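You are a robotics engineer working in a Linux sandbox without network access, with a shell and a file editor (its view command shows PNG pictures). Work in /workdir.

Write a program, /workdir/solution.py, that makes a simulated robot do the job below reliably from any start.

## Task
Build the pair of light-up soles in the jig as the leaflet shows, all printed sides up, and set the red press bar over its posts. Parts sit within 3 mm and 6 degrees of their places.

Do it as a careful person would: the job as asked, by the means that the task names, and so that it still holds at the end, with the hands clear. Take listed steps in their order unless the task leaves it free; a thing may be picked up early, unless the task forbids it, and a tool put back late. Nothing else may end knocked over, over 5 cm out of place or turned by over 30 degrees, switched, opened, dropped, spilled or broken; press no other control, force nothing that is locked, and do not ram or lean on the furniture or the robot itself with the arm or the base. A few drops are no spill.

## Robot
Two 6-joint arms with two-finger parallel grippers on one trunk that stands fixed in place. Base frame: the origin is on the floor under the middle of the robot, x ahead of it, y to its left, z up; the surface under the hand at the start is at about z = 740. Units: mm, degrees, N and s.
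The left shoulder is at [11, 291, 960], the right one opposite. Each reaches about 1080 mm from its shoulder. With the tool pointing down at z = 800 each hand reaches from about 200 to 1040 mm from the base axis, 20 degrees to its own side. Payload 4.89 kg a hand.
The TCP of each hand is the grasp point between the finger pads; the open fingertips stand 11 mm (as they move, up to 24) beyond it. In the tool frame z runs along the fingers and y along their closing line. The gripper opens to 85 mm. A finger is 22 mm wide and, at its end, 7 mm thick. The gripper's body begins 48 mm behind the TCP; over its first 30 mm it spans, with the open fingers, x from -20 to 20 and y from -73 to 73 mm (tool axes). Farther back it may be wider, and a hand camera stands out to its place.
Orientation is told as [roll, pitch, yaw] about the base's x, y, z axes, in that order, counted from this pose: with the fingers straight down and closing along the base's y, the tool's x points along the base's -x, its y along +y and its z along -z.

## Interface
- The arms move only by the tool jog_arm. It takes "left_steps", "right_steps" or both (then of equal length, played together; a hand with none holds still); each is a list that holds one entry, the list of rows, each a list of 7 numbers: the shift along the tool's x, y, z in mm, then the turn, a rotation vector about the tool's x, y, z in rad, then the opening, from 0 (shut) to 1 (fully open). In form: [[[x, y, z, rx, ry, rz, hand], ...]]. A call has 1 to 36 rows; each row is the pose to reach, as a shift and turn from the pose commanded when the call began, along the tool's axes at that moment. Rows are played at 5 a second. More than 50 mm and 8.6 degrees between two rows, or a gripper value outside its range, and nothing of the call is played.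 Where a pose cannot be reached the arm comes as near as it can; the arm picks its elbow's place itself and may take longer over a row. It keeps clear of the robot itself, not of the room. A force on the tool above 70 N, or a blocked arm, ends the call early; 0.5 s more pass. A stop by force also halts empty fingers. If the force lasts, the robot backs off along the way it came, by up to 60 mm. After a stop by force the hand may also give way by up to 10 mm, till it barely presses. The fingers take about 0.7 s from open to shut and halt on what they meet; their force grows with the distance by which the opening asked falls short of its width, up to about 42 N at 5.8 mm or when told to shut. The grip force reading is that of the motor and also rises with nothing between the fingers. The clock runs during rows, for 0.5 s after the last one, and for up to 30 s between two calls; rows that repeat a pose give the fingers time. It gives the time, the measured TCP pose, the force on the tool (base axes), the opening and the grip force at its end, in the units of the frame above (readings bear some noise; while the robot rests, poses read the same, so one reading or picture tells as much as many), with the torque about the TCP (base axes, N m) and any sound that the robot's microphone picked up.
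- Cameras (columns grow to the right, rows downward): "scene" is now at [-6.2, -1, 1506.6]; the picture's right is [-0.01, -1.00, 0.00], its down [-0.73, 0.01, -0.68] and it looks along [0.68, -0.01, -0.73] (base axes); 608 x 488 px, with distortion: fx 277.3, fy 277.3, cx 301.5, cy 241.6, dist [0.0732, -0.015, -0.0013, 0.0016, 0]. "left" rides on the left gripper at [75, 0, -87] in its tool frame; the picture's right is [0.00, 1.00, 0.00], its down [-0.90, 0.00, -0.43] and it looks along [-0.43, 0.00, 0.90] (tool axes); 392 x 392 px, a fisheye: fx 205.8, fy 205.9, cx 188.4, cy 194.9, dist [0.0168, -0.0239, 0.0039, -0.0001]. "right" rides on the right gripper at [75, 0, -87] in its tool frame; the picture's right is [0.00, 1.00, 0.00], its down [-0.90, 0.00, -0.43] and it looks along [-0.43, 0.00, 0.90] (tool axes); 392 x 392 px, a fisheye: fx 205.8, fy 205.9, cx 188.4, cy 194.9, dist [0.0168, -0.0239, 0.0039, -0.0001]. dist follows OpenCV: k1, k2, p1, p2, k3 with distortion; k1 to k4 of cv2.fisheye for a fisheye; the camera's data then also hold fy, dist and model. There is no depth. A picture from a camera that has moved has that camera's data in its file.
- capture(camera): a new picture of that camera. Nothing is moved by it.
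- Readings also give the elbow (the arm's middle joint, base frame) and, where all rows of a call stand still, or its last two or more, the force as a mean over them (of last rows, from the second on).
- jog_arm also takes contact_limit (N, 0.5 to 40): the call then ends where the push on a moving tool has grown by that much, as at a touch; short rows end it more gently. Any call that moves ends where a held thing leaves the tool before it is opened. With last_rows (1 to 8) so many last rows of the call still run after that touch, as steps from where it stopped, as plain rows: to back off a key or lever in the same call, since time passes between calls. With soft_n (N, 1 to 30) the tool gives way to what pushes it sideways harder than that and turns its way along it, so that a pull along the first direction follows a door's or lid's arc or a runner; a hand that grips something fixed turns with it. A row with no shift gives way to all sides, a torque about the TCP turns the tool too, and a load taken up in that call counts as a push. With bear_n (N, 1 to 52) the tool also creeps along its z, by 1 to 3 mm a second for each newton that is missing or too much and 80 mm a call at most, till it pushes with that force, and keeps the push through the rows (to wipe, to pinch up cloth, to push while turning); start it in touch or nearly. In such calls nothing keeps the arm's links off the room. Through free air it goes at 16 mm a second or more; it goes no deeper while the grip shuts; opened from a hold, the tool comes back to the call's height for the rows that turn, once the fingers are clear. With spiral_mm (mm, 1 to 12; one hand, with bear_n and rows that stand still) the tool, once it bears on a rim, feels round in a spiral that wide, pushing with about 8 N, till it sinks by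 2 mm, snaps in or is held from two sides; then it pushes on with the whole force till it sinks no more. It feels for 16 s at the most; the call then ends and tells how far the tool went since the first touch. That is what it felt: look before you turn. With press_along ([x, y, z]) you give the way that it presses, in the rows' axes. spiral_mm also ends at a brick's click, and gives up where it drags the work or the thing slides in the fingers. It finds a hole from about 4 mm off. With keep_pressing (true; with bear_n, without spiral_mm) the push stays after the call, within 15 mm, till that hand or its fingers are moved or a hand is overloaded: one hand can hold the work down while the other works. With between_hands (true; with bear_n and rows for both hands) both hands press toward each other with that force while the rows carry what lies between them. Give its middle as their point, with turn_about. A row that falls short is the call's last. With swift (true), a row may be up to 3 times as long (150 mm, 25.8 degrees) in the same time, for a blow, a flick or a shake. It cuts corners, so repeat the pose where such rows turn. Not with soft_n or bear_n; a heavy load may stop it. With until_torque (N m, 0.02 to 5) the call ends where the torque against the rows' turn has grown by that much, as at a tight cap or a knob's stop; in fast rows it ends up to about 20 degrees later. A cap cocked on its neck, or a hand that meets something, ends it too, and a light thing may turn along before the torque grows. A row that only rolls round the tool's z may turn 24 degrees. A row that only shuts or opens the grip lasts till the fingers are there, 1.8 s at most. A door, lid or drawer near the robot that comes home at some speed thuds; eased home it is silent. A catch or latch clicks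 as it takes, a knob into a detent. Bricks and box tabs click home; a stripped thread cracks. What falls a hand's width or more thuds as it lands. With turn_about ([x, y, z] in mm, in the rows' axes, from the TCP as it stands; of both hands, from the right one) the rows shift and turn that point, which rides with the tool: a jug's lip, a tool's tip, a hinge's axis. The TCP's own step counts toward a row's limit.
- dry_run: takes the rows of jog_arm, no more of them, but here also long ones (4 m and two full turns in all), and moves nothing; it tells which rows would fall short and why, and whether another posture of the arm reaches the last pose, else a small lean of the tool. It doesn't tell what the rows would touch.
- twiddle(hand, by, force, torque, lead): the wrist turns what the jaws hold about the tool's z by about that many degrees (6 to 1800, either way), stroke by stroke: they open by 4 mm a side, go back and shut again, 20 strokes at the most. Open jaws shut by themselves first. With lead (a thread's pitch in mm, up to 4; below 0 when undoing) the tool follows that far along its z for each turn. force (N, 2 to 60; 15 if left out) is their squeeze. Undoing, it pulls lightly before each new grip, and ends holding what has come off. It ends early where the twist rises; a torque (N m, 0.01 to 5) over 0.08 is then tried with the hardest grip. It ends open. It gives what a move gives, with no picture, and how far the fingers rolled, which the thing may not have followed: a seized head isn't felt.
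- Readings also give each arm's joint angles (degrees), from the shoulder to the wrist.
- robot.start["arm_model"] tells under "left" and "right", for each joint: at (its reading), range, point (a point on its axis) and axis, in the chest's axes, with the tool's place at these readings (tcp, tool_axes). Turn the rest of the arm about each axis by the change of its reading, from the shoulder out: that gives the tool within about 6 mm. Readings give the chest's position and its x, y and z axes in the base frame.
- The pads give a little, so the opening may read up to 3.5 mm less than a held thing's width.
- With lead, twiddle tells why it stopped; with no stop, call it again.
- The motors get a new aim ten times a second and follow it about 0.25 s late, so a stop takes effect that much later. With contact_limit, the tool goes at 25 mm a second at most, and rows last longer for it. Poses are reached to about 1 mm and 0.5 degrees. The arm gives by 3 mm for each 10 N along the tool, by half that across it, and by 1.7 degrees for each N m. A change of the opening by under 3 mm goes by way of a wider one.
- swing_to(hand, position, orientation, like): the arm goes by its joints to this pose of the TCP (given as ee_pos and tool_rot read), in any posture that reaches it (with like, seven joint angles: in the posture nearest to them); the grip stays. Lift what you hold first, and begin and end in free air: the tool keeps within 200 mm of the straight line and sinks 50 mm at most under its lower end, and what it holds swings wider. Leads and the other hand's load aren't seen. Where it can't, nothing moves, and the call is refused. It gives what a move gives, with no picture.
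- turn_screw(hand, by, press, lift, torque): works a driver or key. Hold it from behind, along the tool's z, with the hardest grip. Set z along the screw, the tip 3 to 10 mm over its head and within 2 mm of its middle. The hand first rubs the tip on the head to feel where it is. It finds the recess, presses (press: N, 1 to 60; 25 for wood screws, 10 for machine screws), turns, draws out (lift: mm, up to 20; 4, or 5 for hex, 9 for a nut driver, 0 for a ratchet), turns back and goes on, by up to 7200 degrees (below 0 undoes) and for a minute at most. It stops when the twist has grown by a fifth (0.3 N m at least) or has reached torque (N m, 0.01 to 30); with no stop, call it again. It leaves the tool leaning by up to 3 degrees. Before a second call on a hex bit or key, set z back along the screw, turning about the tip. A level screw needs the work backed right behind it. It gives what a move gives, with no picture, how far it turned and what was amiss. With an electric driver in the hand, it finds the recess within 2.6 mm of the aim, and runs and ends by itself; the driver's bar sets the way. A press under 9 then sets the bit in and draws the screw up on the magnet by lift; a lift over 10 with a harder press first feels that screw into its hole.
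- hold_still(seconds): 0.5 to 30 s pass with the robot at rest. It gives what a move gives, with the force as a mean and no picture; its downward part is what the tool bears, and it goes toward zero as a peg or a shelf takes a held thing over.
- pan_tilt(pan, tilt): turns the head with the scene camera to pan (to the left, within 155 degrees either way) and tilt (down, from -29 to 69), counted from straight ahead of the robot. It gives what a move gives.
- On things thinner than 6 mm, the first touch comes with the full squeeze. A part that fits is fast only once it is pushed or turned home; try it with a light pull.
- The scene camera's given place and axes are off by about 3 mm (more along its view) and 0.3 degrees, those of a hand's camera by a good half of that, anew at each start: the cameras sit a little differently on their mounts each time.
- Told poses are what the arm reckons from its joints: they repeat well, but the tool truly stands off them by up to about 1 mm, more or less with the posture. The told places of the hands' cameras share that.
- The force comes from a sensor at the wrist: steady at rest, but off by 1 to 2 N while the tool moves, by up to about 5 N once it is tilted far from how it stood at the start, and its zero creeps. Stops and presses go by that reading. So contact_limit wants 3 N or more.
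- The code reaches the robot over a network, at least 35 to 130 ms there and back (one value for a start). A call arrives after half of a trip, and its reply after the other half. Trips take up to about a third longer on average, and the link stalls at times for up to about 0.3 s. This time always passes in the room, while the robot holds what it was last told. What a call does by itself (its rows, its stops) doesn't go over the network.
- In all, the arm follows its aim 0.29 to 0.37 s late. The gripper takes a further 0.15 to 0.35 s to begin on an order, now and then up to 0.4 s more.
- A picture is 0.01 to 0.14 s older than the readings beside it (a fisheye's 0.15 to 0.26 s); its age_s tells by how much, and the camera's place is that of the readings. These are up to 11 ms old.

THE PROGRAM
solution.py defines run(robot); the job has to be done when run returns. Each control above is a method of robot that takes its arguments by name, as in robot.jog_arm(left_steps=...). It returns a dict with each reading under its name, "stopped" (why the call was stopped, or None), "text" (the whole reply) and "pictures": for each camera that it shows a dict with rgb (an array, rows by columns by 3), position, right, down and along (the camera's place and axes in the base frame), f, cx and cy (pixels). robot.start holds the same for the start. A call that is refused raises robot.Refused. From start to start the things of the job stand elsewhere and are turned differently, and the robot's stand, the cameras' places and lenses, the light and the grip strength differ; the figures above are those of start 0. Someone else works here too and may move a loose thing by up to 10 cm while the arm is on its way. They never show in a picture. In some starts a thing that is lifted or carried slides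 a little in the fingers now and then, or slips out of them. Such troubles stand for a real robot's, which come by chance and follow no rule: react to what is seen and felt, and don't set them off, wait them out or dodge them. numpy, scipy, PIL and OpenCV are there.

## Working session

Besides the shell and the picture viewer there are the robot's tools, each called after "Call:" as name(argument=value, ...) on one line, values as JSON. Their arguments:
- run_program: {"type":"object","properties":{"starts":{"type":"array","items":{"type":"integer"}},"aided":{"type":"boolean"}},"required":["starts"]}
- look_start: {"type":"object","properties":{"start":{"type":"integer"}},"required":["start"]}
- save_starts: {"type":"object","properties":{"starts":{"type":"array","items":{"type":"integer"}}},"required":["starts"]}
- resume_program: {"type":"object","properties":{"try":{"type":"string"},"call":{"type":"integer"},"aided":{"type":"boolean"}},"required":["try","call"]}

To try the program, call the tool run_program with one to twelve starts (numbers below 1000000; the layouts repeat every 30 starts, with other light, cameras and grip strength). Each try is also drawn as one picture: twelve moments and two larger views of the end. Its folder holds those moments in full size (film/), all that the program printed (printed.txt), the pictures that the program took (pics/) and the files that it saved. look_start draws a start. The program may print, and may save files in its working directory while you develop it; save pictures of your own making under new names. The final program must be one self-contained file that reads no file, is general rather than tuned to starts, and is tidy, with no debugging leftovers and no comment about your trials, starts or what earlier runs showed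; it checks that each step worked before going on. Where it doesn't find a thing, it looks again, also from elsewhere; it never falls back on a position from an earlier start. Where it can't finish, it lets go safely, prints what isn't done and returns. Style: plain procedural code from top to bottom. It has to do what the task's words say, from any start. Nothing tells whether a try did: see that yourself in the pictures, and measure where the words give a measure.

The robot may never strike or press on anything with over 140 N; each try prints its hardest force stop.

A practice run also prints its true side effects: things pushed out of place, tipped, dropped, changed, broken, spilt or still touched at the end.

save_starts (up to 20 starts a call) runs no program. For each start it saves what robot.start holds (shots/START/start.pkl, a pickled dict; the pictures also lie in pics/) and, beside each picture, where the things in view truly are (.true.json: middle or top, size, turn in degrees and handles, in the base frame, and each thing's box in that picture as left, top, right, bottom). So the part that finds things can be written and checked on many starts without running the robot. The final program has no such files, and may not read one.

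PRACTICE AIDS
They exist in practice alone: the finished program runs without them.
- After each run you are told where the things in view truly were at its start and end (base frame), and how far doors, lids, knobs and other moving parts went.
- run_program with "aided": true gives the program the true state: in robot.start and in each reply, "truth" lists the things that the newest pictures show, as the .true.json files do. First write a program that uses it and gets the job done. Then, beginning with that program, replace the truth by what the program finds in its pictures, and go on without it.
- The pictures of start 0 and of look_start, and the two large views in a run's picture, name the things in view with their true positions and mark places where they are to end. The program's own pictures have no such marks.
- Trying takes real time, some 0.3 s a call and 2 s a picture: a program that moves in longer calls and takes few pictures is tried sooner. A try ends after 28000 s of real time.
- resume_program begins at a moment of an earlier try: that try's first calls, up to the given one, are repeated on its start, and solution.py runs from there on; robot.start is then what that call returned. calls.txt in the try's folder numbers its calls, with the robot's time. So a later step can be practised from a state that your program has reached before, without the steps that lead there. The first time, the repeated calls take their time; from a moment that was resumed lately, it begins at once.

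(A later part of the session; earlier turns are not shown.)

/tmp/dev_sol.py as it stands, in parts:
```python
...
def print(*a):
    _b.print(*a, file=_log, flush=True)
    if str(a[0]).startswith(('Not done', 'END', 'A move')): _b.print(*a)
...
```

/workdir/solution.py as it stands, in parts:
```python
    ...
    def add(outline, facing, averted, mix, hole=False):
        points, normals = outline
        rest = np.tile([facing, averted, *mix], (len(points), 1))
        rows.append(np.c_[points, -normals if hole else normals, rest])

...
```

```bash
cd /workdir && python3 - <<'E'
import ast,re,collections
s=open('solution.py').read()
t=ast.parse(s)
names=collections.Counter(re.findall(r'[A-Za-z_][A-Za-z_0-9]*',s))
for n in t.body:
    if isinstance(n,ast.FunctionDef) and names[n.name]<2: print('unused fn',n.name)
    if isinstance(n,ast.Assign):
        for tg in n.targets:
            for e in ast.walk(tg):
                if isinstance(e,ast.Name) and names[e.id]<2: print('unused const',e.id)
import builtins
top={n.name for n in t.body if isinstance(n,(ast.FunctionDef,ast.ClassDef))}
for n in t.body:
    if isinstance(n,ast.Assign):
        for tg in n.targets:
            for e in ast.walk(tg):
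                if isinstance(e,ast.Name): top.add(e.id)
    if isinstance(n,(ast.Import,ast.ImportFrom)):
        for a in n.names: top.add(a.asname or a.name)
for f in t.body:
    if isinstance(f,ast.FunctionDef):
        st={e.id for e in ast.walk(f) if isinstance(e,ast.Name) and isinstance(e.ctx,ast.Store)}
        ld={e.id for e in ast.walk(f) if isinstance(e,ast.Name) and isinstance(e.ctx,ast.Load)}
        args={a.arg for e in ast.walk(f) if isinstance(e,ast.arguments) for a in e.args+e.kwonlyargs+([e.vararg] if e.vararg else [])+([e.kwarg] if e.kwarg else [])}
        inner={e.name for e in ast.walk(f) if isinstance(e,ast.FunctionDef)}|{e.name for e in ast.walk(f) if isinstance(e,ast.ExceptHandler) and e.name}
        for x in st-ld-{'_'}: print(f.name,'unused local',x)
        for x in args-ld: print(f.name,'unused arg',x)
        for x in ld-st-args-inner-top-set(dir(builtins)): print(f.name,'UNDEFINED',x)
E
sed -n 420,1000p solution.py
```

```text
    pixels = project(view, carry(pose, points))
    outward = project(view, carry(pose, points + at_height(0.1 * model[:, 2:4], 0))) - pixels
    along = project(view, carry(pose, points + at_height(0.1 * model[:, [3, 2]] * [1, -1], 0))) - pixels
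    across = along[:, ::-1] * [1, -1] / np.maximum(np.linalg.norm(along, axis=1), 1e-9)[:, None]
    across *= np.where((across * outward).sum(1) < 0, -1, 1)[:, None]
    offsets = np.arange(-reach - 1.5, reach + 1.6, 0.5)
    lines = pixels[:, None] + offsets[:, None] * across[:, None]
    clear = minimum_filter1d(sample(view['clear'], lines, cv2.INTER_NEAREST), 7, axis=1)
    in_sight = clear[:, np.abs(offsets) < 1.6].all(1)
    fall = -2 * gaussian_filter1d(sample(view['image'], lines, cv2.INTER_CUBIC), 1.0, axis=1, order=1)
    mix = model[:, 6:]
    strength = np.where(mix.any(1)[:, None], (fall * mix[:, None]).sum(2), np.linalg.norm(fall, axis=2) / 1.7)
    before, middle, after = strength[:, 2:-4], strength[:, 3:-3], strength[:, 4:-2]
    peaks = np.where((middle > before) & (middle >= after) & (middle > 2.5), middle, 0.0) * clear[:, 3:-3]
    pick = np.arange(len(peaks)), (peaks * np.exp(-0.5 * (offsets[3:-3] / reach) ** 2)).argmax(1)
    curve = np.minimum(before[pick] - 2 * middle[pick] + after[pick], -1e-6)
    shift = offsets[3:-3][pick[1]] + np.clip(0.25 * (before[pick] - after[pick]) / curve, -0.5, 0.5)
    found = pixels + shift[:, None] * across
    return points[in_sight], found[in_sight], across[in_sight], peaks[pick][in_sight] > 0


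def fit(views, model, guess, spread, mount_spread=None, reaches=(6, 4, 2.5, 1.5, 1.5)):
    """Fit a thing's pose to the edges in the views; `spread` tells how far each of its numbers may be
    from the guess. With `mount_spread` the camera's mount is fitted too, and its six numbers follow
    the pose's. Also gives the quality: the share of the edges in sight that lie where they should."""
    start, spread = np.array(guess, float), np.array(spread, float)
    if mount_spread is not None:
        start, spread = np.r_[start, np.zeros(6)], np.r_[spread, mount_spread]

    def placed(values):
        if mount_spread is None:
            return views
        return [dict(view, camera=view['told'] @ frame(*values[6:])) for view in views]

    def misses(values, traces):
        return np.concatenate([((project(view, carry(values[:6], points)) - found) * across).sum(1)
                               for view, (points, found, across, _) in zip(placed(values), traces)])

    values = start.copy()
    for reach in reaches:
        traces = [trace_edges(view, model, values[:6], reach) for view in placed(values)]
        hit = np.concatenate([trace[3] for trace in traces])
        if hit.sum() < 12:
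            return values, 0.0
        miss = misses(values, traces)
        slopes = np.array([misses(values + 0.01 * unit, traces) - miss for unit in np.eye(len(values))]).T / 0.01
        trust = 10.0 * min(1.0, 40.0 * len(views) / hit.sum())
        change = np.zeros(len(values))
        for scale in np.geomspace(reach / 2, max(0.35, reach / 6), 6):
            weights = trust * hit / (1 + ((miss + slopes @ change) / scale) ** 2)
            change = -np.linalg.solve(slopes.T @ (weights[:, None] * slopes) + np.diag(spread ** -2.0),
                                      slopes.T @ (weights * miss) + (values - start) / spread ** 2)
        values = values + change
    return values, float(np.mean(hit * np.exp(-0.5 * (misses(values, traces) / 0.45) ** 2)))


# ---------------------------------------------------------------- arms

TOOL = np.diag([-1.0, 1.0, -1.0, 1.0])  # the tool's axes in the hand's frame
FULL_OPENING = 85.0
TRAVEL = TABLE + 105.0  # the TCP's height at which fingers and load clear the posts
PARKED = {'left': np.array([430.0, 560, 1020, 0, 0, 0]), 'right': np.array([430.0, -560, 1020, 0, 0, 0])}
HAND_OVER = np.array([470.0, 40.0, 1000.0])  # where the left hand offers a part to the right one
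CAMERA_OFFSET = 75.0
# The arm: TCP to wrist along the tool, the wrist's step forward and sideways, the wrist's turn.
TOOL_LENGTH, WRIST_STEP, WRIST_SIDE, WRIST_TURN = 242.0, 100.0, 134.0, 171.0
# Shoulder to wrist: as far as fine work goes, and as far as the arm is ever stretched.
EASY_STRETCH, FULL_STRETCH = 803.0, 812.0


def hand_balls(opening=FULL_OPENING, load=0.0):
    """Balls (x, y, z, radius in the hand's frame) round the gripper's body, the camera, the wrist,
    the fingers, and a load that reaches so far along x."""
    balls = [(0, 0, 90, 46), (-CAMERA_OFFSET, 0, 90, 32), (0, 0, 170, 50), (0, 0, 245, 62)]
    for s in (1, -1):
        balls += [(0, s * (opening / 2 + 2), 4 - tip_reach(opening), 14), (0, s * (opening / 4 + 32), 45, 26),
                  (s * load, 0, -25, 20 if load else 0)]
    return np.array(balls, float)


OPEN_HAND = hand_balls()


def lifted(pose, z):
    """The pose at another height."""
    return np.r_[pose[:2], z, pose[3:]]


def tcp(rig, hand):
    """The hand's measured pose, its yaw counted on past half a turn like that of the aim."""
    roll, pitch, yaw = rig['reading'][hand + '_tool_rot']
    near = rig['aim'][hand][3] if hand in rig['aim'] else 0.0
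    return np.array([*rig['reading'][hand + '_ee_pos'], near + wrap(yaw - near), pitch, roll])


def gap(rig, hand):
    return rig['reading'][hand + '_finger_gap']


def posture(rig, hand, pose):
    """How far the arm is stretched at the pose, and the angle of its last joint."""
    axes = frame(*pose)[:3, :3]
    wrist = pose[:3] + TOOL_LENGTH * axes[:, 2] - rig['shoulders'][hand]
    heading = np.arctan2(wrist[1], wrist[0]) + SIDES[hand] * np.arcsin(
        min(1.0, WRIST_SIDE / np.hypot(wrist[0], wrist[1])))
    step = np.cross([-np.sin(heading), np.cos(heading), 0], axes[:, 2])
    step /= np.linalg.norm(step)
    wrist -= WRIST_STEP * step
    turn = np.degrees(np.arctan2(np.cross(step, axes[:, 0]) @ axes[:, 2], step @ axes[:, 0]))
    turn += 360 * np.round((pose[3] - np.degrees(heading) - turn) / 360)
    return np.hypot(wrist[:2] @ [np.cos(heading), np.sin(heading)], wrist[2]), turn


def unwound(rig, hand, pose):
    """The pose with its yaw counted so that the last joint is within half a turn."""
    return pose - [0, 0, 0, 360 * np.round(posture(rig, hand, pose)[1] / 360), 0, 0]


def leaflet_room(rig, pose, balls):
    """The distance of the hand from the leaflet."""
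    if rig['leaflet'] is None:
        return np.inf
    x, y, z = carry(relative(rig['leaflet'], pose), balls[:, :3]).T
    in_front = (z * LEAFLET_SLOPE - x) / np.hypot(1, LEAFLET_SLOPE)
    return (np.max([in_front, np.abs(y) - LEAFLET_HALF, z - LEAFLET_TOP], axis=0) - balls[:, 3]).min()


def feasible(rig, hand, pose, balls=OPEN_HAND, stretch=EASY_STRETCH, room=10.0):
    """Whether the arm reaches the pose, also from above, with the hand clear of the leaflet."""
    for point in (pose, lifted(pose, max(pose[2], TRAVEL))):
        length, turn = posture(rig, hand, point)
        if length > stretch or abs(wrap(turn)) > WRIST_TURN or leaflet_room(rig, point, balls) < room:
            return False
    return True


def drawn_in(rig, hand, pose, distance):
    """The pose shifted toward the robot."""
    inward = rig['shoulders'][hand][:2] - pose[:2]
    return pose + np.r_[distance * inward / np.linalg.norm(inward), 0, 0, 0, 0]


def move(rig, hand, *poses, opening=None, step=45.0, rest=0, **options):
    """Go through the poses on straight lines, then stay for `rest` rows. False if the arm stopped
    or fell short on the way."""
    if opening is not None:
        rig['opening'][hand] = float(np.clip(opening, 0, FULL_OPENING))
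    path, last = [], rig['aim'][hand]
    for pose in poses:
        rows = max(np.linalg.norm((pose - last)[:3]) / step, np.linalg.norm((pose - last)[3:]) / 8.0)
        path += list(np.linspace(last, pose, int(np.ceil(rows)) + 1)[1:])
        last = pose
    path += [last] * max(rest, 0 if path else 1)
    while path:
        turns = np.cumsum(np.linalg.norm(np.diff([rig['aim'][hand], *path], axis=0)[:, 3:], axis=1))
        count = min(36, int((turns < 170).sum()))
        from_tool = np.linalg.inv(frame(*rig['aim'][hand]) @ TOOL)
        rows = []
        for pose in path[:count]:
            change = from_tool @ frame(*pose) @ TOOL
            rows.append([*change[:3, 3].tolist(), *Rotation.from_matrix(change[:3, :3]).as_rotvec().tolist(),
                         rig['opening'][hand] / FULL_OPENING])
        try:
            reading = rig['reading'] = rig['robot'].jog_arm(**{hand + '_steps': [rows]}, **options)
        except rig['robot'].Refused as refusal:
            print('A move was refused:', refusal)
            return False
        rig['aim'][hand], path = path[count - 1], path[count:]
        halted = bool(reading['stopped']) or 'out of reach' in reading['text']
        if 'left the tool' in reading['text']:  # let the fingers show whether they are empty
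            rig['reading'] = rig['robot'].hold_still(seconds=0.5)
        if halted or 'bear_n' in options:
            rig['aim'][hand] = tcp(rig, hand)
            rig['adrift'] = set(SIDES)
        if halted:
            return False
    return True


def rise(rig, hand):
    """Go up to the travelling height. Rows count from the commanded pose, which a stop leaves only
    roughly known, so after a stop it is set anew."""
    if rig['aim'][hand][2] < TRAVEL - 1:
        move(rig, hand, lifted(rig['aim'][hand], TRAVEL))
    if hand in rig['adrift']:
        here = tcp(rig, hand)
        try:
            rig['reading'] = rig['robot'].swing_to(
                hand=hand, position=here[:3].tolist(), orientation=[here[5], here[4], wrap(here[3])],
                like=rig['reading'][hand + '_joint angles'])
            rig['aim'][hand] = here
        except rig['robot'].Refused:
            pass
        rig['adrift'].discard(hand)


def travel(rig, hand, goal, load=0.0, **options):
    """Go up to the travelling height, over to the goal round the leaflet, and down to it."""
    if hand in rig['adrift']:
        rise(rig, hand)
    goal = unwound(rig, hand, goal)
    start, end = (lifted(pose, max(pose[2], TRAVEL)) for pose in (rig['aim'][hand], goal))
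    balls = hand_balls(options.get('opening', gap(rig, hand)), load)
    for back_start, back_end in sorted(itertools.product((0, 60, 130, 220), repeat=2), key=sum):
        route = [start, drawn_in(rig, hand, start, back_start), drawn_in(rig, hand, end, back_end), end]
        if all(posture(rig, hand, pose)[0] <= FULL_STRETCH + 1 and leaflet_room(rig, pose, balls) >= 5
               for pose in np.linspace(route[1], route[2], 12)):
            break
    return move(rig, hand, *route, goal, **options)


def park(rig, hand):
    if np.linalg.norm(rig['aim'][hand][:3] - PARKED[hand][:3]) > 20:
        rise(rig, hand)
        travel(rig, hand, PARKED[hand], opening=FULL_OPENING)


def other(side):
    return 'right' if side == 'left' else 'left'


def touch_down(rig, hand, z, force=4.0, step=4.0):
    """Go straight down to the height, or until the hand meets something. True if it met nothing."""
    goal = lifted(rig['aim'][hand], z)
    free = move(rig, hand, goal, step=step, contact_limit=force)
    if not free:
        rig['aim'][hand] = lifted(goal, tcp(rig, hand)[2])
    return free


def set_opening(rig, hand, opening):
    move(rig, hand, opening=opening, rest=5)


def look(rig, hand):
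    """A view from the hand's camera."""
    picture = rig['robot'].capture(camera=hand)['pictures'][hand]
    return hide_leaflet(make_view(picture, rig['mount'][hand], tcp(rig, hand), gap(rig, hand)), rig['leaflet'])


def look_down_on(rig, hand, point, z=TRAVEL):
    """A view from straight above a point, or from as near to that as the hand can get."""
    park(rig, other(hand))
    outward = np.subtract(point[:2], rig['shoulders'][hand][:2])
    yaw = 0.5 * np.degrees(np.arctan2(outward[1], outward[0]))
    ideal = within([point[0], point[1], z, yaw], [CAMERA_OFFSET, 0, 0])
    for distance in range(0, 400, 10):
        pose = drawn_in(rig, hand, ideal, distance)
        if feasible(rig, hand, pose, room=20.0):
            break
    travel(rig, hand, pose, opening=FULL_OPENING, rest=3)
    return look(rig, hand)


# ---------------------------------------------------------------- finding things

WORK_LOW, WORK_HIGH = np.array([330.0, -620.0]), np.array([1110.0, 800.0])
LEAST_SCORE, FAIR_SCORE = 0.3, 0.45
LEAST_QUALITY, FAIR_QUALITY, GOOD_QUALITY = 0.45, 0.55, 0.72
# How far the numbers of a pose may be off: for a thing on its usual support, and for one that may
# lie on anything.
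LYING, ANYHOW = (8, 8, 0.7, 10, 0.3, 0.3), (8, 8, 10, 10, 8, 8)


def usual_base(kind):
    """How high over the table a loose part lies: the thin layers lie on rests."""
    return REST_TOP if kind in THIN else 0.0


def table_outline(view):
    """The hull of the table's top in the base frame."""
    grid = ground_grid(WORK_LOW - 100, WORK_HIGH + 100, TABLE, 5.0)
    blue = (sample(colour_layer(view, 'table'), project(view, grid)) > 0.5).astype(np.uint8)
    _, labels, stats, _ = cv2.connectedComponentsWithStats(cv2.erode(blue, np.ones((3, 3), np.uint8)))
    if len(stats) < 2:
        return cv2.convexHull(grid[..., :2].reshape(-1, 2).astype(np.float32))
    return cv2.convexHull(grid[labels == 1 + stats[1:, cv2.CC_STAT_AREA].argmax(), :2].astype(np.float32))


def on_table(rig, point, margin=0.0):
    return cv2.pointPolygonTest(rig['table'], (float(point[0]), float(point[1])), True) >= margin


def survey(rig):
    """Take the arms out of the way and a new picture of the whole table. The jig, once a hand has
    measured it, shows how far the head camera is off."""
    for hand in SIDES:
        park(rig, hand)
    picture = rig['robot'].capture(camera='scene')['pictures']['scene']
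    view = make_view(picture)
    view['camera'][:2, 3] += rig['head_shift']
    hide_leaflet(view, rig['leaflet'])
    for hand in SIDES:
        hide_hand(view, tcp(rig, hand))
    rig.update(overview=view, spots={}, set_down=[])
    return view


def find_fixtures(rig):
    """Find the jig, the leaflet and the table with the head camera. Gives the jig's rough pose."""
    for pan, tilt in ((8, 46), (-12, 42), (28, 42)):
        for hand in SIDES:
            park(rig, hand)
        rig['reading'] = rig['robot'].pan_tilt(pan=pan, tilt=tilt)
        rig['reading'] = rig['robot'].hold_still(seconds=0.5)
        view = survey(rig)
        jig_score, jig = detect(view, 'jig', WORK_LOW, WORK_HIGH, 4.0, count=1)[0]
        if jig_score > 0.55:
            score, leaflet = detect(view, 'leaflet', jig[:2] + [100, -400], jig[:2] + [500, 400], 5.0, count=1)[0]
            rig['table'] = table_outline(view)
            rig['leaflet'] = leaflet if score > 0.55 else None
            hide_leaflet(view, rig['leaflet'])
            return jig
    return None


def calibrate(rig, hand, rough):
    """Measure the jig as this arm reckons it, and how the camera truly sits on the hand: from views
< truncated lines 319-321 >
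... 0]
    while not feasible(rig, hand, above):
        above = drawn_in(rig, hand, above, 10)
    views = []
    for turn in np.array([-85, 85, 0]) * SIDES[hand]:
        travel(rig, hand, above + [0, 0, 0, turn, 0, 0], opening=FULL_OPENING, rest=3)
        views.append(look(rig, hand))
    model = edge_model('jig')
    guess = detect(views[-1], 'jig', rough[:2] - 60, rough[:2] + 60, 2.5, count=1)[0][1]
    jig, quality = fit(views[-1:], model, guess, (8, 8, 3, 5, 0.3, 0.3), reaches=(8, 6, 4, 2.5))
    if quality < LEAST_QUALITY:
        return False
    spots = [within(jig, [x, y, TRAVEL - TABLE]) for x, y in ((-40, 0), (-75, 0), (-5, 104 * SIDES[hand]))]
    spot = next((np.r_[s[:4], 0, 0] for s in spots if feasible(rig, hand, np.r_[s[:4], 0, 0])), None)
    if spot is None:
        return False
    top = TABLE + HEIGHT['jig'] + tip_reach(5)
    travel(rig, hand, lifted(spot, top + 12), opening=5, rest=2)
    touched = not touch_down(rig, hand, top - 5, force=3.0, step=2.0)
    jig[2] = tcp(rig, hand)[2] - tip_reach(5) - HEIGHT['jig']
    rise(rig, hand)
    values, quality = fit(views, model, np.r_[jig[:4], 0, 0], (8, 8, 0.02, 5, 0.1, 0.1),
                          mount_spread=(3, 3, 4, 0.4, 0.4, 0.4), reaches=(8, 6, 4, 2.5, 1.5, 1.5))
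    if not touched or abs(jig[2] - TABLE) > 3 or quality < LEAST_QUALITY:
        return False
    rig['jig'][hand], rig['mount'][hand] = np.r_[values[:4], 0, 0], values[6:]
    return True


def seat_in_jig(rig, kind, side):
    """Where a part belongs, in the jig's frame. What goes into an outsole follows that outsole."""
    if kind == 'press bar':
        return np.array([POST_X, 0, CAVITY_FLOOR + OUTSOLE_FLOOR + HEIGHT['midsole'] + HEIGHT['insole'], 90, 0, 0])
    cavity = np.array([0, SIDES[side] * CAVITY_Y, CAVITY_FLOOR, 0, 0, 0])
    if kind == 'outsole':
        return cavity
    outsole = rig['outsoles'].get(side, cavity)
    if kind in INSERTS:
        return within(outsole, [POCKETS[kind][0], POCKETS[kind][1] * SIDES[side], POCKET_FLOOR])
    return within(outsole, [0, 0, OUTSOLE_FLOOR + (HEIGHT['midsole'] if kind == 'insole' else 0)])


def seat(rig, hand, kind, side):
    """Where a part belongs, as this arm reckons it."""
    return within(rig['jig'][hand], seat_in_jig(rig, kind, side))


def is_over_jig(rig, pose):
    return bool((np.abs(relative(rig['jig']['left'], pose)[:2]) < (98, 128)).all())


def ground_under(rig, pose):
    """How high over the table a loose insert lies at a place: on an outsole's floor, on the jig, or not at all."""
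    x, y = relative(rig['jig']['left'], pose)[:2]
    if cv2.pointPolygonTest(sole_outline('left', 3.0, CAVITY_Y)[0].astype(np.float32), (x, abs(y)), False) > 0:
        return CAVITY_FLOOR + OUTSOLE_FLOOR
    return HEIGHT['jig'] * is_over_jig(rig, pose)


def open_sides(rig, kind):
    """The sides on which a part of this kind is still missing. The one bar counts as the left."""
    return [side for side in (['left'] if kind == 'press bar' else SIDES) if (kind, side) not in rig['done']]


def is_built_in(rig, kind, pose):
    """Whether a find is merely a part that is in place already."""
    return any(np.linalg.norm(seat(rig, 'left', done, side)[:2] - pose[:2]) < (22 if kind in SOLES else 12)
               for done, side in rig['done'] if done == kind)


def loose_matches(rig, view, kind, low, high, cell):
    """Matches of a part's pattern that may be loose parts of that kind, the best first."""
    matches = detect(view, kind, low, high, cell, usual_base(kind), count=7)
    if kind == 'arch support' and rig['astray'] and view['model'] == 'fisheye':
        matches += [(score - 0.2, pose) for score, pose in detect(view, 'arch outline', low, high, cell, 15.0)
                    if score > 0.66 and is_over_jig(rig, pose)]
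    return [(score, pose) for score, pose in sorted(matches, key=lambda match: -match[0])
            if score > LEAST_SCORE and on_table(rig, pose, -10) and not is_built_in(rig, kind, pose)]


def stacked_matches(rig, view, kind):
    """Matches of a sole's pattern just beside one that is built in, on which a fallen one may lie. The
    two show as one patch, which leaves the turn in doubt."""
    seats = [seat(rig, 'left', kind, side) for side in SIDES if kind in SOLES and (kind, side) in rig['done']]
    matches = []
    for place, shift in itertools.product(seats, np.array([(0, 38), (0, -38), (38, 0), (-38, 0)])):
        middle, half = place[:2] + shift, 54 - np.abs(shift)
        matches += detect(view, kind, middle - half, middle + half, 2.5, RIM_TOP, count=1)
    score, pose = max(matches, key=lambda match: match[0], default=(0.0, None))
    return [(score, pose + [0, 0, 0, turn, 0, 0]) for turn in (0, -11, 11, -22, 22) if score > FAIR_SCORE]


def spots(rig, kind):
    """The places in the last survey that are still to be looked at for a part of this kind."""
    if kind not in rig['spots']:
        rig['spots'][kind] = [pose for _, pose in loose_matches(rig, rig['overview'], kind, WORK_LOW, WORK_HIGH, 3.0)]
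    return rig['spots'][kind]


def nearer_hand(point):
    return 'left' if point[1] > 0 else 'right'


def places_to_look(rig, kind):
    """Where a loose part may lie, and as what it would show: first what is known, then what the head
    camera shows anew, then what the hand cameras see over the jig and on a tour over the table."""
    guises = (kind, 'tread') if kind == 'outsole' else (kind,)
    points = [(0, 0)] + [(20, 100), (20, -100), (POST_X, 150), (POST_X, -150)] * (kind in SOLES)
    over_jig = [(guise, within(rig['jig']['left'], [x, y, 0])) for x, y in points for guise in guises if rig['astray']]
    if kind in SOLES and len(open_sides(rig, kind)) == 2:  # one that fell on the jig would be in its mate's way
        yield from over_jig
    if spots(rig, kind):
        yield kind, spots(rig, kind).pop(0)
    survey(rig)
    for guise in guises + guises:
        for _ in range(2 if guise == kind else 3):
            if spots(rig, guise):
                yield guise, spots(rig, guise).pop(0)
    yield from over_jig
    tour = [(*carry(rig['jig']['left'], [x, y, 0])[:2], TRAVEL) for y in (70, -70) for x in (-45, 45)]
    tour += [(x, y, TRAVEL + 150) for y in (500, 200, -100, -400) for x in (520, 820)]
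    for x, y, z in tour:
        view = look_down_on(rig, nearer_hand((x, y)), (x, y), z)
        span = np.array([1.0, 0.7]) * (z - TABLE)
        for guise in guises:
            for _, pose in loose_matches(rig, view, guise, (x, y) - span, (x, y) + span, 2.0)[:3]:
                yield guise, pose


def on_sight_line(view, pose, z):
    """The pose at another height that shows at the same place in the view."""
    eye = view['camera'][:3, 3]
    return np.r_[eye + (pose[:3] - eye) * (z - eye[2]) / (pose[2] - eye[2]), pose[3:]]


def find_leaning(rig, view, kind, near, radius):
    """Find a sole that leans against a post near a point, by its pattern on slopes that fall away from
    the post's top. Gives its side and its pose, or None."""
    best = FAIR_QUALITY + 0.03, None
    for y in (-POST_Y, POST_Y):
        top, matches = within(rig['jig']['left'], [POST_X, y, POST_TOP]), []
        if np.linalg.norm(top[:2] - near[:2]) > radius:
            continue
        for yaw in range(0, 360, 30):
            slope = frame(*top[:3], yaw, 0, 47) @ frame(0, 0, -TABLE)
            tilted = dict(view, camera=np.linalg.inv(slope) @ view['camera'])
            score, guess = detect(tilted, kind, (-75, -50), (75, 0), 4.0, count=1)[0]
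            matches.append((score, numbers(slope @ frame(*guess))))
        for (_, guess), side, turn in itertools.product(
                sorted(matches, key=lambda match: -match[0])[:4], SIDES, (0, 180)):
            pose, quality = fit([view], edge_model(kind, side), within(guess, [0, 0, 0, turn]),
                                np.full(6, 10.0), reaches=(12, 8, 6, 4, 2.5, 1.5, 1.5))
            face = at_height(sole_outline(side, -5.0)[0], OUTSOLE_FLOOR if kind == 'outsole' else HEIGHT[kind])
            on_post = (np.abs(relative(pose, top)[:3]) < (85, 48, 6)).all()
            if quality > best[0] and on_post and abs(pose[4]) < 25 and np.abs(pose[4:]).max() > 12 \
                    and colour_share(view, COLOUR[kind], carry(pose, face)) > 0.45:
                best = quality, (side, pose)
    return best[1]


def identify(rig, view, kind, near, radius=130.0):
    """Find a loose part round a point in a hand's view. Gives its side and its pose, or None."""
    sides = list(SIDES) if kind in SOLES else ['left']
    pads = PAD_HEIGHT if kind == 'press bar' else 0.0
    turns = {'insole': (0, 180), 'tread': (0, 180), 'light module': (0, 45, 90, 135)}.get(kind, (0,))
    matches = loose_matches(rig, view, kind, near[:2] - radius, near[:2] + radius, 1.5 if kind in INSERTS else 2.5)
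    matches = [match for match in matches if match[0] > FAIR_SCORE]
    matches.sort(key=lambda match: np.linalg.norm(match[1][:2] - near[:2]) / 600 - match[0]
                 - 0.5 * (rig['astray'] and is_over_jig(rig, match[1])))
    for _, guess in matches[:3] + (stacked_matches(rig, view, kind) if rig['astray'] else []):
        best = FAIR_QUALITY, None, None
        ground = TABLE - pads * is_overturned(view, kind, guess)
        usual = ground_under(rig, on_sight_line(view, guess, TABLE + 15)) if kind in INSERTS else usual_base(kind)
        for spread, bases in ((LYING, {usual, 0.0}), (ANYHOW, (5.0, 15.0, 28.0))):
            for base, side, turn in itertools.product(bases, sides, turns):
                start = on_sight_line(view, guess, ground + base) + [0, 0, 0, turn, 0, 0]
                model = edge_model(kind, side, where='jig' if base > 10 else 'table')
                pose, quality = fit([view], model, start, spread)
                lowest = carry(pose, at_height(footprint(kind)[0], 0))[:, 2].min()
                if quality > best[0] and -3 - pads < lowest - TABLE < 40 and np.abs(pose[4:]).max() < 35:
                    best = quality, side, pose
            # An insert is too small to show a slight tilt; on the table it counts as level if that fits at all.
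            if best[0] > (FAIR_QUALITY if kind in INSERTS and not usual else GOOD_QUALITY):
                break
            best = best[0] + (0.08 if best[1] else 0), *best[1:]
        if best[1] is not None and not is_built_in(rig, kind, best[2]) \
                and (kind != 'tread' or is_overturned(view, kind, best[2])):
            return best[1:]
    return find_leaning(rig, view, kind, near, radius) if rig['astray'] and kind in SOLES else None


def find_blotch(rig, view, kind, near):
    """The patch of a part's colour round a point, whatever way the part lies. Gives the pose of its
    middle, x along its length, and its breadth; or None."""
    outline = footprint(kind)[0].astype(np.float32)
    radius, z = outline.max() + 70, TABLE + (36 if kind == 'outsole' else 20)
    grid = ground_grid(near[:2] - radius, near[:2] + radius, z, 1.0)
    shown = (sample(colour_layer(view, COLOUR[kind]), project(view, grid)) > 0.5).astype(np.uint8)
    for operation, size in ((cv2.MORPH_CLOSE, 7), (cv2.MORPH_OPEN, 5)):
        shown = cv2.morphologyEx(shown, operation, np.ones((size, size), np.uint8))
    blotches = []
    count, labels = cv2.connectedComponents(shown)
    for label in range(1, count):
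        middle, size, angle = cv2.minAreaRect(np.argwhere(labels == label).astype(np.float32))
        pose = np.r_[grid[0, 0, :2] + middle, z, angle + 90 * (size[1] > size[0]), 0, 0]
        if not 0.25 < size[0] * size[1] / cv2.contourArea(outline) < 2.2 or not on_table(rig, pose):
            continue
        if kind == 'outsole' and min(size) > 2 * HEIGHT[kind]:  # only one on its edge differs from an empty cavity
            continue
        # Outside the white outsoles, shadows are as black as an arch support, so its pattern has to match too.
        shaped = kind != 'arch support' or ground_under(rig, pose) > HEIGHT['jig'] or any(
            score > 0.55 for score, _ in loose_matches(rig, view, kind, pose[:2] - 12, pose[:2] + 12, 1.5))
        if shaped and not is_built_in(rig, kind, pose):
            blotches.append(dict(pose=pose, breadth=min(size) + 1.0))
    return min(blotches, key=lambda blotch: np.linalg.norm(blotch['pose'][:2] - near[:2]), default=None)
# ---------------------------------------------------------------- grasping

# Where the fingers may take a part, the best first: how far along it, and its width there.
THICK_GRIPS = [(-28.0, 58.5), (38.0, 73.0), (-55.0, 59.0)]
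THIN_GRIPS = [(-28.0, 50.7), (38.0, 65.0), (-55.0, 51.2)]
GRIPS = {'outsole': THICK_GRIPS, 'tread': THICK_GRIPS, 'midsole': THIN_GRIPS, 'insole': THIN_GRIPS,
         'light module': [(0.0, 22.0)], 'arch support': [(0.0, 16.0)], 'toe cushion': [(0.0, 34.0)],
         'press bar': [(0.0, 28.0), (32.0, 28.0)]}
# The height of the fingertips over a held part's underside.
TIPS = {'outsole': 9.0, 'tread': 7.0, 'light module': 7.0, 'arch support': 6.5, 'toe cushion': 7.0, 'midsole': 3.0,
        'insole': 0.5, 'press bar': 11.0}
LOAD = {'outsole': 120.0, 'tread': 120.0, 'midsole': 115.0, 'insole': 115.0, 'press bar': 115.0}
SQUEEZE = 7.0
TIPPING = 52.0  # the turn after which a part that stood on its edge falls flat
MOST_TRIES = 6  # to take a part from one place
DETOUR = 30.0  # the cost of a grasp after which the part has to be set down and taken anew
# A finger's thickness and half its width, by the height over its tip.
FINGER = ([0, 8, 9, 36, 45, 60], [7.5, 7.5, 13.5, 13.5, 31, 31], [11, 11, 11, 11, 14, 20])


def grips_on(kind):
    """The ways to set the fingers on a part: their place and turn on it, its width there, whether it
    can be seated so, and a cost. Some reach less far down or stand aside, for a part in a tight spot."""
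    if kind not in INSERTS:
        for (rank, (along, width)), turn, higher in itertools.product(
                enumerate(GRIPS[kind]), (0, 180), (0,) if kind in THIN else (0, 14.0 - TIPS[kind])):
            yield np.array([along, 0, higher, turn]), width, True, 6 * rank + 2 * higher
        return
    for turn, aside in itertools.product(range(0, 360, 15), (0, 4, -4, 8, -8)):
        square = kind == 'toe cushion' or turn % 180 == 0
        width = GRIPS[kind][0][1] if square else np.ptp(footprint(kind)[0] @ frame(0, 0, 0, turn)[:2, 1])
        seatable = square and not aside
        cost = DETOUR * (not seatable) + abs(aside) + (0 if square else 3 + abs(wrap(turn, 90)) / 4)
        yield within([0, 0, 0, turn], [aside, 0, 0])[:4], width, seatable, cost


def grip_in_part(kind, spot, width, lean):
    """The hand's pose in the part's frame. A leaning hand has the lowest corner of its pads near
    the part's middle."""
    if not lean:
        return within(spot, [0, 0, TIPS[kind] + tip_reach(width)])
    corner = within(spot, [2.5 * np.sign(lean), 0, 2.5, 0, lean])
    return within(corner, [-11 * np.sign(lean), 0, tip_reach(width)])


def grasp_pose(rig, hand, kind, pose, grip):
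```

```bash
cd /workdir && sed -n 1000,1330p solution.py
```

```text
def grasp_pose(rig, hand, kind, pose, grip):
    """The hand's pose for a grip. It leans with a long part that lies aslant."""
    if kind in INSERTS or np.abs(pose[4:]).max() < 4:
        pose = np.r_[pose[:2], carry(pose, [grip[0], 0, 0])[2], pose[3], 0, 0]
    return unwound(rig, hand, within(pose, grip))


def room_map(view, kind, side, pose):
    """A function that gives the distance of points from whatever lies on the table round a part."""
    grid = ground_grid(pose[:2] - 130, pose[:2] + 130, TABLE, 1.0)
    others = ((colour_layer(view, 'table') < 0.3) & (view['clear'] > 0)).astype(np.uint8)
    outline = footprint(kind, side, 1.5)[0]
    for piece in np.array_split(np.argsort(outline[:, 0]), 6 if kind in SOLES else 1):
        ends = np.abs(outline[:, 0] - outline[piece, 0].mean()) <= np.ptp(outline[piece, 0]) / 2 + 5
        cover(view, others, carry(pose, np.vstack([at_height(outline[ends], z) for z in (0, HEIGHT[kind])])))
    taken = cv2.morphologyEx(sample(others, project(view, grid), cv2.INTER_NEAREST), cv2.MORPH_OPEN,
                             np.ones((3, 3), np.uint8))
    room = cv2.distanceTransform(1 - taken, cv2.DIST_L2, 5) - cv2.distanceTransform(taken, cv2.DIST_L2, 5)
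    return lambda points: sample(room, (points[None, :, :2] - grid[0, 0, :2])[..., ::-1])[0]


def obstacles(rig, hand):
    """Points on the upper edges of the jig, its posts and the parts built in."""
    jig = rig['jig'][hand]
    clouds = [carry(jig, at_height(box_outline(100, 130, 8)[0], HEIGHT['jig']))]
    for y, z in itertools.product((-POST_Y, POST_Y), (POST_TOP, POST_TOP - 15, POST_TOP - 30)):
        clouds.append(carry(jig, at_height(box_outline(5, 5, 5, (POST_X, y))[0], z)))
    for kind, side in rig['done']:
        for grow in (0, -3.3) if kind == 'outsole' else (0,):
            clouds.append(carry(seat(rig, hand, kind, side), at_height(footprint(kind, side, grow)[0], HEIGHT[kind])))
    return np.vstack(clouds)


def clearance(points, pose, opening):
    """The least distance of the points from the gripper and from the space between its fingers."""
    local = carry(relative(pose, np.zeros(6)), points)
    x, y, z = np.abs(local[:, 0]), np.abs(local[:, 1]), local[:, 2] + tip_reach(opening)
    thickness, half_width = (np.interp(z, FINGER[0], sizes) for sizes in FINGER[1:])
    fingers = np.where(z > -0.5, np.maximum(x - half_width, y - opening / 2 - thickness), np.inf)
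    body = np.linalg.norm(local[:, None] - OPEN_HAND[:2, :3], axis=2) - OPEN_HAND[:2, 3] - 3
    return min(fingers.min(), body.min())


def seating_pose(rig, hand, kind, side, held, width):
    """The hand's pose that puts the held part into its seat, or None if the arm can't reach it.
    `held` is the part's pose in the hand's frame."""
    place, options = seat(rig, hand, kind, side), []
    for turn in range(0, 360, SYMMETRY.get(kind, 360)):
        pose = hand_for(place + [0, 0, 0, turn, 0, 0], held)
        if feasible(rig, hand, pose, hand_balls(width, LOAD.get(kind, 0))):
            pose = unwound(rig, hand, pose)
            awkward = abs(wrap(pose[3] - place[3])) if kind != 'press bar' else abs(posture(rig, hand, pose)[1])
            options.append((awkward, pose))
    return min(options, key=lambda option: option[0])[1] if options else None


def hand_for(place, held):
    """The hand's pose that brings the held part to the place, with the fingertips level."""
    pose = numbers(frame(*place) @ np.linalg.inv(frame(*held)))
    pose[5] = 0.0
    return pose + np.r_[place[:3] - within(pose, held)[:3], 0, 0, 0]


def failures_at(rig, pose):
    """How often a hand has been at about this pose in vain."""
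    return sum(np.linalg.norm(failed[:2] - pose[:2]) < 12 and abs(wrap(failed[3] - pose[3])) < 20
               for failed in rig['failed_grasps'])


def plan_grasp(rig, kind, side, pose, room=None, overturned=False, limit=np.inf):
    """The best way to take a part that belongs on this side, at a cost under the limit, or None. A
    direct grasp can put it into its seat, or hand it over if it is upside down; after any other it
    has to be set down where it is easier to take."""
    fixed = {hand: obstacles(rig, hand) for hand in SIDES}
    # The tilt of an arch support can't be seen in the fingers, so it goes to its seat only from the flat table.
    level = kind != 'arch support' or (pose[2] < TABLE + 5 and np.abs(pose[4:]).max() < 4)
    best = None
    for (spot, width, seatable, cost), hand in itertools.product(sorted(grips_on(kind), key=lambda g: g[3]), SIDES):
        if cost >= limit:
            break
        for lean in (0, 10, -10, 18, -18, 26, 34, 42) if kind in INSERTS and not spot[:2].any() else (0,):
            grip = grip_in_part(kind, spot, width, lean)
            goal = grasp_pose(rig, hand, kind, pose, grip)
            if feasible(rig, hand, goal, hand_balls(width + 9), FULL_STRETCH - 3 if lean else EASY_STRETCH):
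                break
        else:
            continue
        direct = seatable and level and not lean and (overturned or seating_pose(
            rig, hand, kind, side, relative(grip, np.zeros(6)), width) is not None)
        length, wrist = posture(rig, hand, goal)
        cost += DETOUR * (seatable and not direct) + abs(lean) / 4 + abs(wrist) / 60
        cost += length / 100 + max(0, length - 770) / 10 + 30 * abs((frame(*pose) @ frame(*spot))[2, 1])
        cost += 25 * failures_at(rig, goal)
        for play, risk in ((4.5, 0), (2.5, 6)):
            opening = width + 2 * play
            space = clearance(fixed[hand], goal, opening) if cost + risk < limit else 0.0
            if space < 1.0:
                continue
            if room is not None:
                tips = [(x, s * y, -tip_reach(width)) for x in (-11, -4, 4, 11) for s in (1, -1)
                        for y in (opening / 2, opening / 2 + (13 if kind in THIN else 7))]
                space = min(space, room(carry(goal, tips)).min())
            risk += 2 * np.clip(5 - space, 0, 5) + 20 * np.clip(1 - space, 0, 4)
            if cost + risk < limit:
                limit = cost + risk
                best = dict(hand=hand, grip=grip, width=width, opening=opening, direct=direct, cost=limit)
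    return best


def tries_at(rig, pose):
    """How often a part at about this place has been tried in this step."""
    return sum(np.linalg.norm(tried[:2] - pose[:2]) < 10 for tried in rig['tried'])


def is_holding(rig, hand, width):
    return width - 3.7 < gap(rig, hand) < width + 2.0


def grasp(rig, find):
    """Take a part as planned. Gives its pose in the hand's frame, or None with the hand empty."""
    hand, kind, pose, grip, width = (find[key] for key in ('hand', 'kind', 'pose', 'grip', 'width'))
    goal = grasp_pose(rig, hand, kind, pose, grip)
    top = carry(pose, at_height(footprint(kind)[0], HEIGHT[kind]))[:, 2].max()
    hover = max(TABLE + 34, top + 10) - (goal[2] - tip_reach(width))
    if not travel(rig, hand, lifted(goal, goal[2] + hover), opening=find['opening'], rest=3):
        rig['failed_grasps'].append(goal)
        return None
    view, model = look(rig, hand), edge_model(kind, find['side'], where='jig' if pose[2] > TABLE + 6 else 'table')
    tilt = 0.2 if kind not in THIN and np.abs(pose[4:]).max() < 1 else 2.0
    pose, _ = fit([find['view'], view], model, pose, (3, 3, 4, 3, tilt, tilt), reaches=(5, 3, 2, 1.5))
    if fit([view], model, pose, np.full(6, 0.2), reaches=(1.5,))[1] < LEAST_QUALITY - 0.1:
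        rig['failed_grasps'].append(goal)
        return None
    if kind == 'toe cushion':
        pose[3] = goal[3] - grip[3]
    goal = grasp_pose(rig, hand, kind, pose, grip)
    move(rig, hand, lifted(goal, goal[2] + hover - 3), step=3.0)
    if touch_down(rig, hand, goal[2], step=3.0) or tcp(rig, hand)[2] < goal[2] + 1.5:
        move(rig, hand, opening=width - SQUEEZE, rest=5)
        if is_holding(rig, hand, width):
            held = relative(tcp(rig, hand), pose)
            move(rig, hand, lifted(rig['aim'][hand], goal[2] + 15), step=5.0)
            if is_holding(rig, hand, width):
                return held
            rig['astray'] = True
        set_opening(rig, hand, find['opening'])
    rig['failed_grasps'].append(goal)
    rise(rig, hand)
    return None


def measure_held(rig, hand, kind, side, held, view):
    """The part's pose in the hand's frame, or None if it isn't seen there. The pads set an insert
    straight; any part may have slid along them or swung between them."""
    model = edge_model(kind, side, where='hand')
    in_hand = dict(view, camera=np.linalg.inv(frame(*tcp(rig, hand))) @ view['camera'])
    if kind in INSERTS:
        yaw = held[3] if kind == 'toe cushion' else held[3] - wrap(held[3], 180)
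        held, sway = np.array([held[0], 0, held[2], yaw, held[4], 0]), (0.3, 0.1)
    else:
        sway = 2.0, 3.0
    sat, quality = fit([in_hand], model, held, (0.6, sway[0], 0.25, sway[1], 0.3, 0.3), reaches=(3, 2, 1.5, 1.5))
    if quality > GOOD_QUALITY:
        return sat
    swing = 0.3 if kind == 'arch support' else 5.0  # its two round ends are all that shows, and they tell no tilt
    spread = 3, sway[0], 2, sway[1], swing, 1
    fits = [fit([in_hand], model, held + [x, 0, z, 0, 0, 0], spread, reaches=(6, 4, 2.5, 1.5))
            for x, z in ((0, 0), (-4, 0), (4, 0), (0, -4))]
    slid, slid_quality = max(fits, key=lambda entry: entry[1])
    if max(quality, slid_quality) < LEAST_QUALITY - 0.1:
        return None
    return slid if slid_quality > quality + 0.15 else sat


# ---------------------------------------------------------------- seating

# How far over its seat a part first meets the edge of its recess, or the bar its posts.
ENTRY = {'outsole': 5.0, 'light module': 5.0, 'arch support': 5.0, 'toe cushion': 5.0, 'midsole': 10.0,
         'insole': 3.0, 'press bar': 20.5}
# How far each number of the pose of an outsole or the bar may be from that of its seat.
PLAY = (2.5, 2.5, 2.0, 3, 1.5, 3.5)


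def measure_outsole(rig, hand, side, view):
    """Note how the outsole lies in its cavity, which leaves it some play."""
    filled = [kind for kind in INSERTS if (kind, side) in rig['done']]
    guess = within(rig['jig'][hand], rig['outsoles'].get(side, seat_in_jig(rig, 'outsole', side)))
    pose, quality = fit([view], edge_model('outsole', side, filled), guess, (1, 1, 0.15, 1, 0.1, 0.1),
                        reaches=(2.5, 1.5, 1.5))
    if quality > LEAST_QUALITY:
        found = relative(rig['jig'][hand], pose)
        rig['outsoles'][side] = np.r_[found[:2], CAVITY_FLOOR, found[3], 0, 0]


def wiggle(rig, hand, radius, turn, force):
    """Bear down lightly and feel round in a spiral, rocking about the vertical, and come back."""
    shares = np.r_[np.linspace(0.3, 1, 12), np.ones(6), 0.6, 0.3, 0, 0]
    angles = np.arange(len(shares)) * 2 * np.pi / 7.5
    offsets = np.array([(radius * np.cos(a), radius * np.sin(a), 0, turn * np.sin(0.6 * a), 0, 0) for a in angles])
    move(rig, hand, *(rig['aim'][hand] + shares[:, None] * offsets), bear_n=force)


def insert(rig, kind, side, hand, held, width):
    """Bring the held part into its seat. True once it is as deep as the fingers let it go."""
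    load = LOAD.get(kind, 0)
    for _ in range(3):
        goal = seating_pose(rig, hand, kind, side, held, width)
        if goal is None or not is_holding(rig, hand, width):
            return False
        hover = lifted(goal, goal[2] + ENTRY[kind] + (20 if kind in INSERTS else 10))
        if np.linalg.norm(rig['aim'][hand][:2] - goal[:2]) < 10:
            move(rig, hand, lifted(rig['aim'][hand], hover[2]), hover, step=8.0, rest=2)
        else:
            travel(rig, hand, hover, load, rest=2)
        if not is_holding(rig, hand, width):
            return False
        view = look(rig, hand)
        held = measure_held(rig, hand, kind, side, held, view)
        if held is None:
            return False
        if kind in INSERTS:
            outline = footprint(kind, grow=2.0)[0]
            cover(view, view['clear'], carry(within(tcp(rig, hand), held),
                                             np.vstack([at_height(outline, z) for z in (0, HEIGHT[kind])])))
            measure_outsole(rig, hand, side, view)
        goal = seating_pose(rig, hand, kind, side, held, width)
        if goal is None:
            return False
        tips = relative(held, [0, 0, -tip_reach(width)])[2]
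        depth = ENTRY[kind] if kind == 'press bar' else min(ENTRY[kind], tips)
        bottom = goal[2] + ENTRY[kind] - depth
        deep_enough = bottom + np.clip(0.55 * depth, 1.5, 2.75)
        move(rig, hand, lifted(goal, goal[2] + ENTRY[kind] + 1.0), step=5.0, rest=1)
        move(rig, hand, rest=6 + int(depth / 2.5), bear_n=5.0)
        if tcp(rig, hand)[2] > goal[2] + ENTRY[kind] + 5:  # something lies in the way
            return False
        if tcp(rig, hand)[2] > bottom + 1.5 and is_holding(rig, hand, width):
            wiggle(rig, hand, 1.3, 0.6 if load else 1.5, 4.0)
        if tcp(rig, hand)[2] > deep_enough and is_holding(rig, hand, width):
            move(rig, hand, rest=3, bear_n=9.0, spiral_mm=3.0)
        if tcp(rig, hand)[2] <= deep_enough:
            return is_holding(rig, hand, width)
    return False


def let_go(rig, hand, width):
    """Open the fingers just enough, and draw them up from the part."""
    set_opening(rig, hand, width + 4.5)
    move(rig, hand, lifted(rig['aim'][hand], rig['aim'][hand][2] + 15), step=5.0, rest=2)


def press_home(rig, hand, kind, side, lying):
    """Press a part down with the shut fingers, a thin layer at its toe and its heel, and feel how deep
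    it lies. What stays up is rubbed in. True once it is down all over."""
    place = seat(rig, hand, kind, side)
    top = place[2] + HEIGHT[kind] + tip_reach(2)
    stations, down = (60, -62) if kind in THIN else (0,), 0
    for along in stations * 3:
        start, end = (np.r_[within(pose, [along, 0, 0])[:2], top + 20, place[3], 0, 0] for pose in (lying, place))
        if rig['aim'][hand][2] > top + 25:
            travel(rig, hand, start, opening=2, rest=3)
        elif not any(move(rig, hand, lifted(rig['aim'][hand], start[2]), start, step=25.0) for _ in range(2)):
            break
        touch_down(rig, hand, top - 3, force=5.0)
        if tcp(rig, hand)[2] > top + 1.0:
            move(rig, hand, lifted(end, rig['aim'][hand][2]), step=1.5, rest=2, bear_n=4.0)
            wiggle(rig, hand, 2.0, 0.0, 5.0)
        down = down + 1 if -2.0 < tcp(rig, hand)[2] - top <= 1.0 else 0
        if down == len(stations):
            break
    rise(rig, hand)
    return down == len(stations)


def is_seated(rig, hand, kind, side, *views):
    """Whether a part lies in its seat. Views from beside an outsole or the bar tell its height; that of
    an insert or a thin layer is felt."""
    if kind in THIN and not feasible(rig, hand, within(seat(rig, hand, kind, side), [65, 0, 30])):
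        hand = other(hand)
    place, model = seat(rig, hand, kind, side), edge_model(kind, side, where='seat')
    if kind == 'press bar':
        view = look_down_on(rig, hand, place, TRAVEL + 60)
    else:
        view = look_down_on(rig, hand, seat(rig, hand, 'outsole', side))
    if kind in THIN:
        face = carry(place, at_height(sole_outline(side, -6.0)[0], HEIGHT[kind]))
        lying, quality = fit([view], model, place + [0, 0, 3, 0, 0, 0], (5, 5, 3, 4, 3, 3), reaches=(8, 6, 4, 2.5, 1.5))
        return (colour_share(view, COLOUR[kind], face) > 0.7 and not is_overturned(view, kind, place)
                and press_home(rig, hand, kind, side, lying if quality > LEAST_QUALITY else place))
    lying, quality = fit([*views, view], model, place, (2, 2, 3, 3, 2, 0.5 if kind == 'press bar' else 2),
                         reaches=(4, 2.5, 1.5, 1.5))
    offset = np.abs(relative(place, lying))
    if quality < LEAST_QUALITY or is_overturned(view, kind, lying):
        return False
    if kind in INSERTS:
        face = carry(place, at_height(footprint(kind, grow=-3.0)[0], HEIGHT[kind]))
        seated = (colour_share(view, 'purple', face) < 0.25  # the floor of an empty pocket is purple
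                  and (offset[[0, 1, 3]] < (4, 4, 10)).all() and press_home(rig, hand, kind, side, lying))
    else:
        seated = (offset <= PLAY).all()
    if seated and kind != 'press bar':
        measure_outsole(rig, hand, side, view)
    return bool(seated)


def free_place(rig, hand, kind, side, pose, held, lean, roll):
    """A free place on the table, a roomy one if there is any, where this hand can set the held part down
    with that roll and a hand can take it from for its seat. Gives the part's pose there, or None."""
    view = rig['overview']
    grid = ground_grid(WORK_LOW, WORK_HIGH, TABLE, 5.0)
    blue = (sample(colour_layer(view, 'table'), project(view, grid)) > 0.4).astype(np.uint8)
    for taken in rig['set_down']:
        blue[np.linalg.norm(grid[..., :2] - taken[:2], axis=-1) < taken[2]] = 0
    room = cv2.distanceTransform(np.pad(blue, 1), cv2.DIST_L2, 5)[1:-1, 1:-1] * 5.0
    spine = np.outer(np.linspace(-1, 1, 5), [max(0.0, footprint(kind)[0].max() - 20), 0, 0])
    yaws = ((pose[3],) if lean else ()) + (rig['jig'][hand][3], 60, -60)
    balls, least = hand_balls(load=LOAD.get(kind, 0)), 105.0 if roll else 60.0
    for need in (LOAD[kind] + 25, least + 10) if kind in LOAD else (least,):
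        places = grid[::4, ::4][room[::4, ::4] > need]
        cost = sum(np.linalg.norm(places[:, :2] - end[:2], axis=1) for end in (pose, rig['jig'][hand]))
        for place, yaw in itertools.product(places[np.argsort(cost)][:200], yaws):
            there = np.r_[place, yaw, 0, 0]
            goal = hand_for(there, held)
            if sample(room, (carry(there, spine)[None, :, :2] - WORK_LOW)[..., ::-1] / 5.0).min() >= 60 \
                    and all(feasible(rig, hand, goal + [0, 0, 0, 0, 0, angle], balls, EASY_STRETCH - 10, 25)
                            for angle in {0.0, roll}) \
                    and clearance(obstacles(rig, hand), goal, FULL_OPENING) > 5 \
                    and plan_grasp(rig, kind, side, there, limit=11.0) is not None:
                return there
    return None
```

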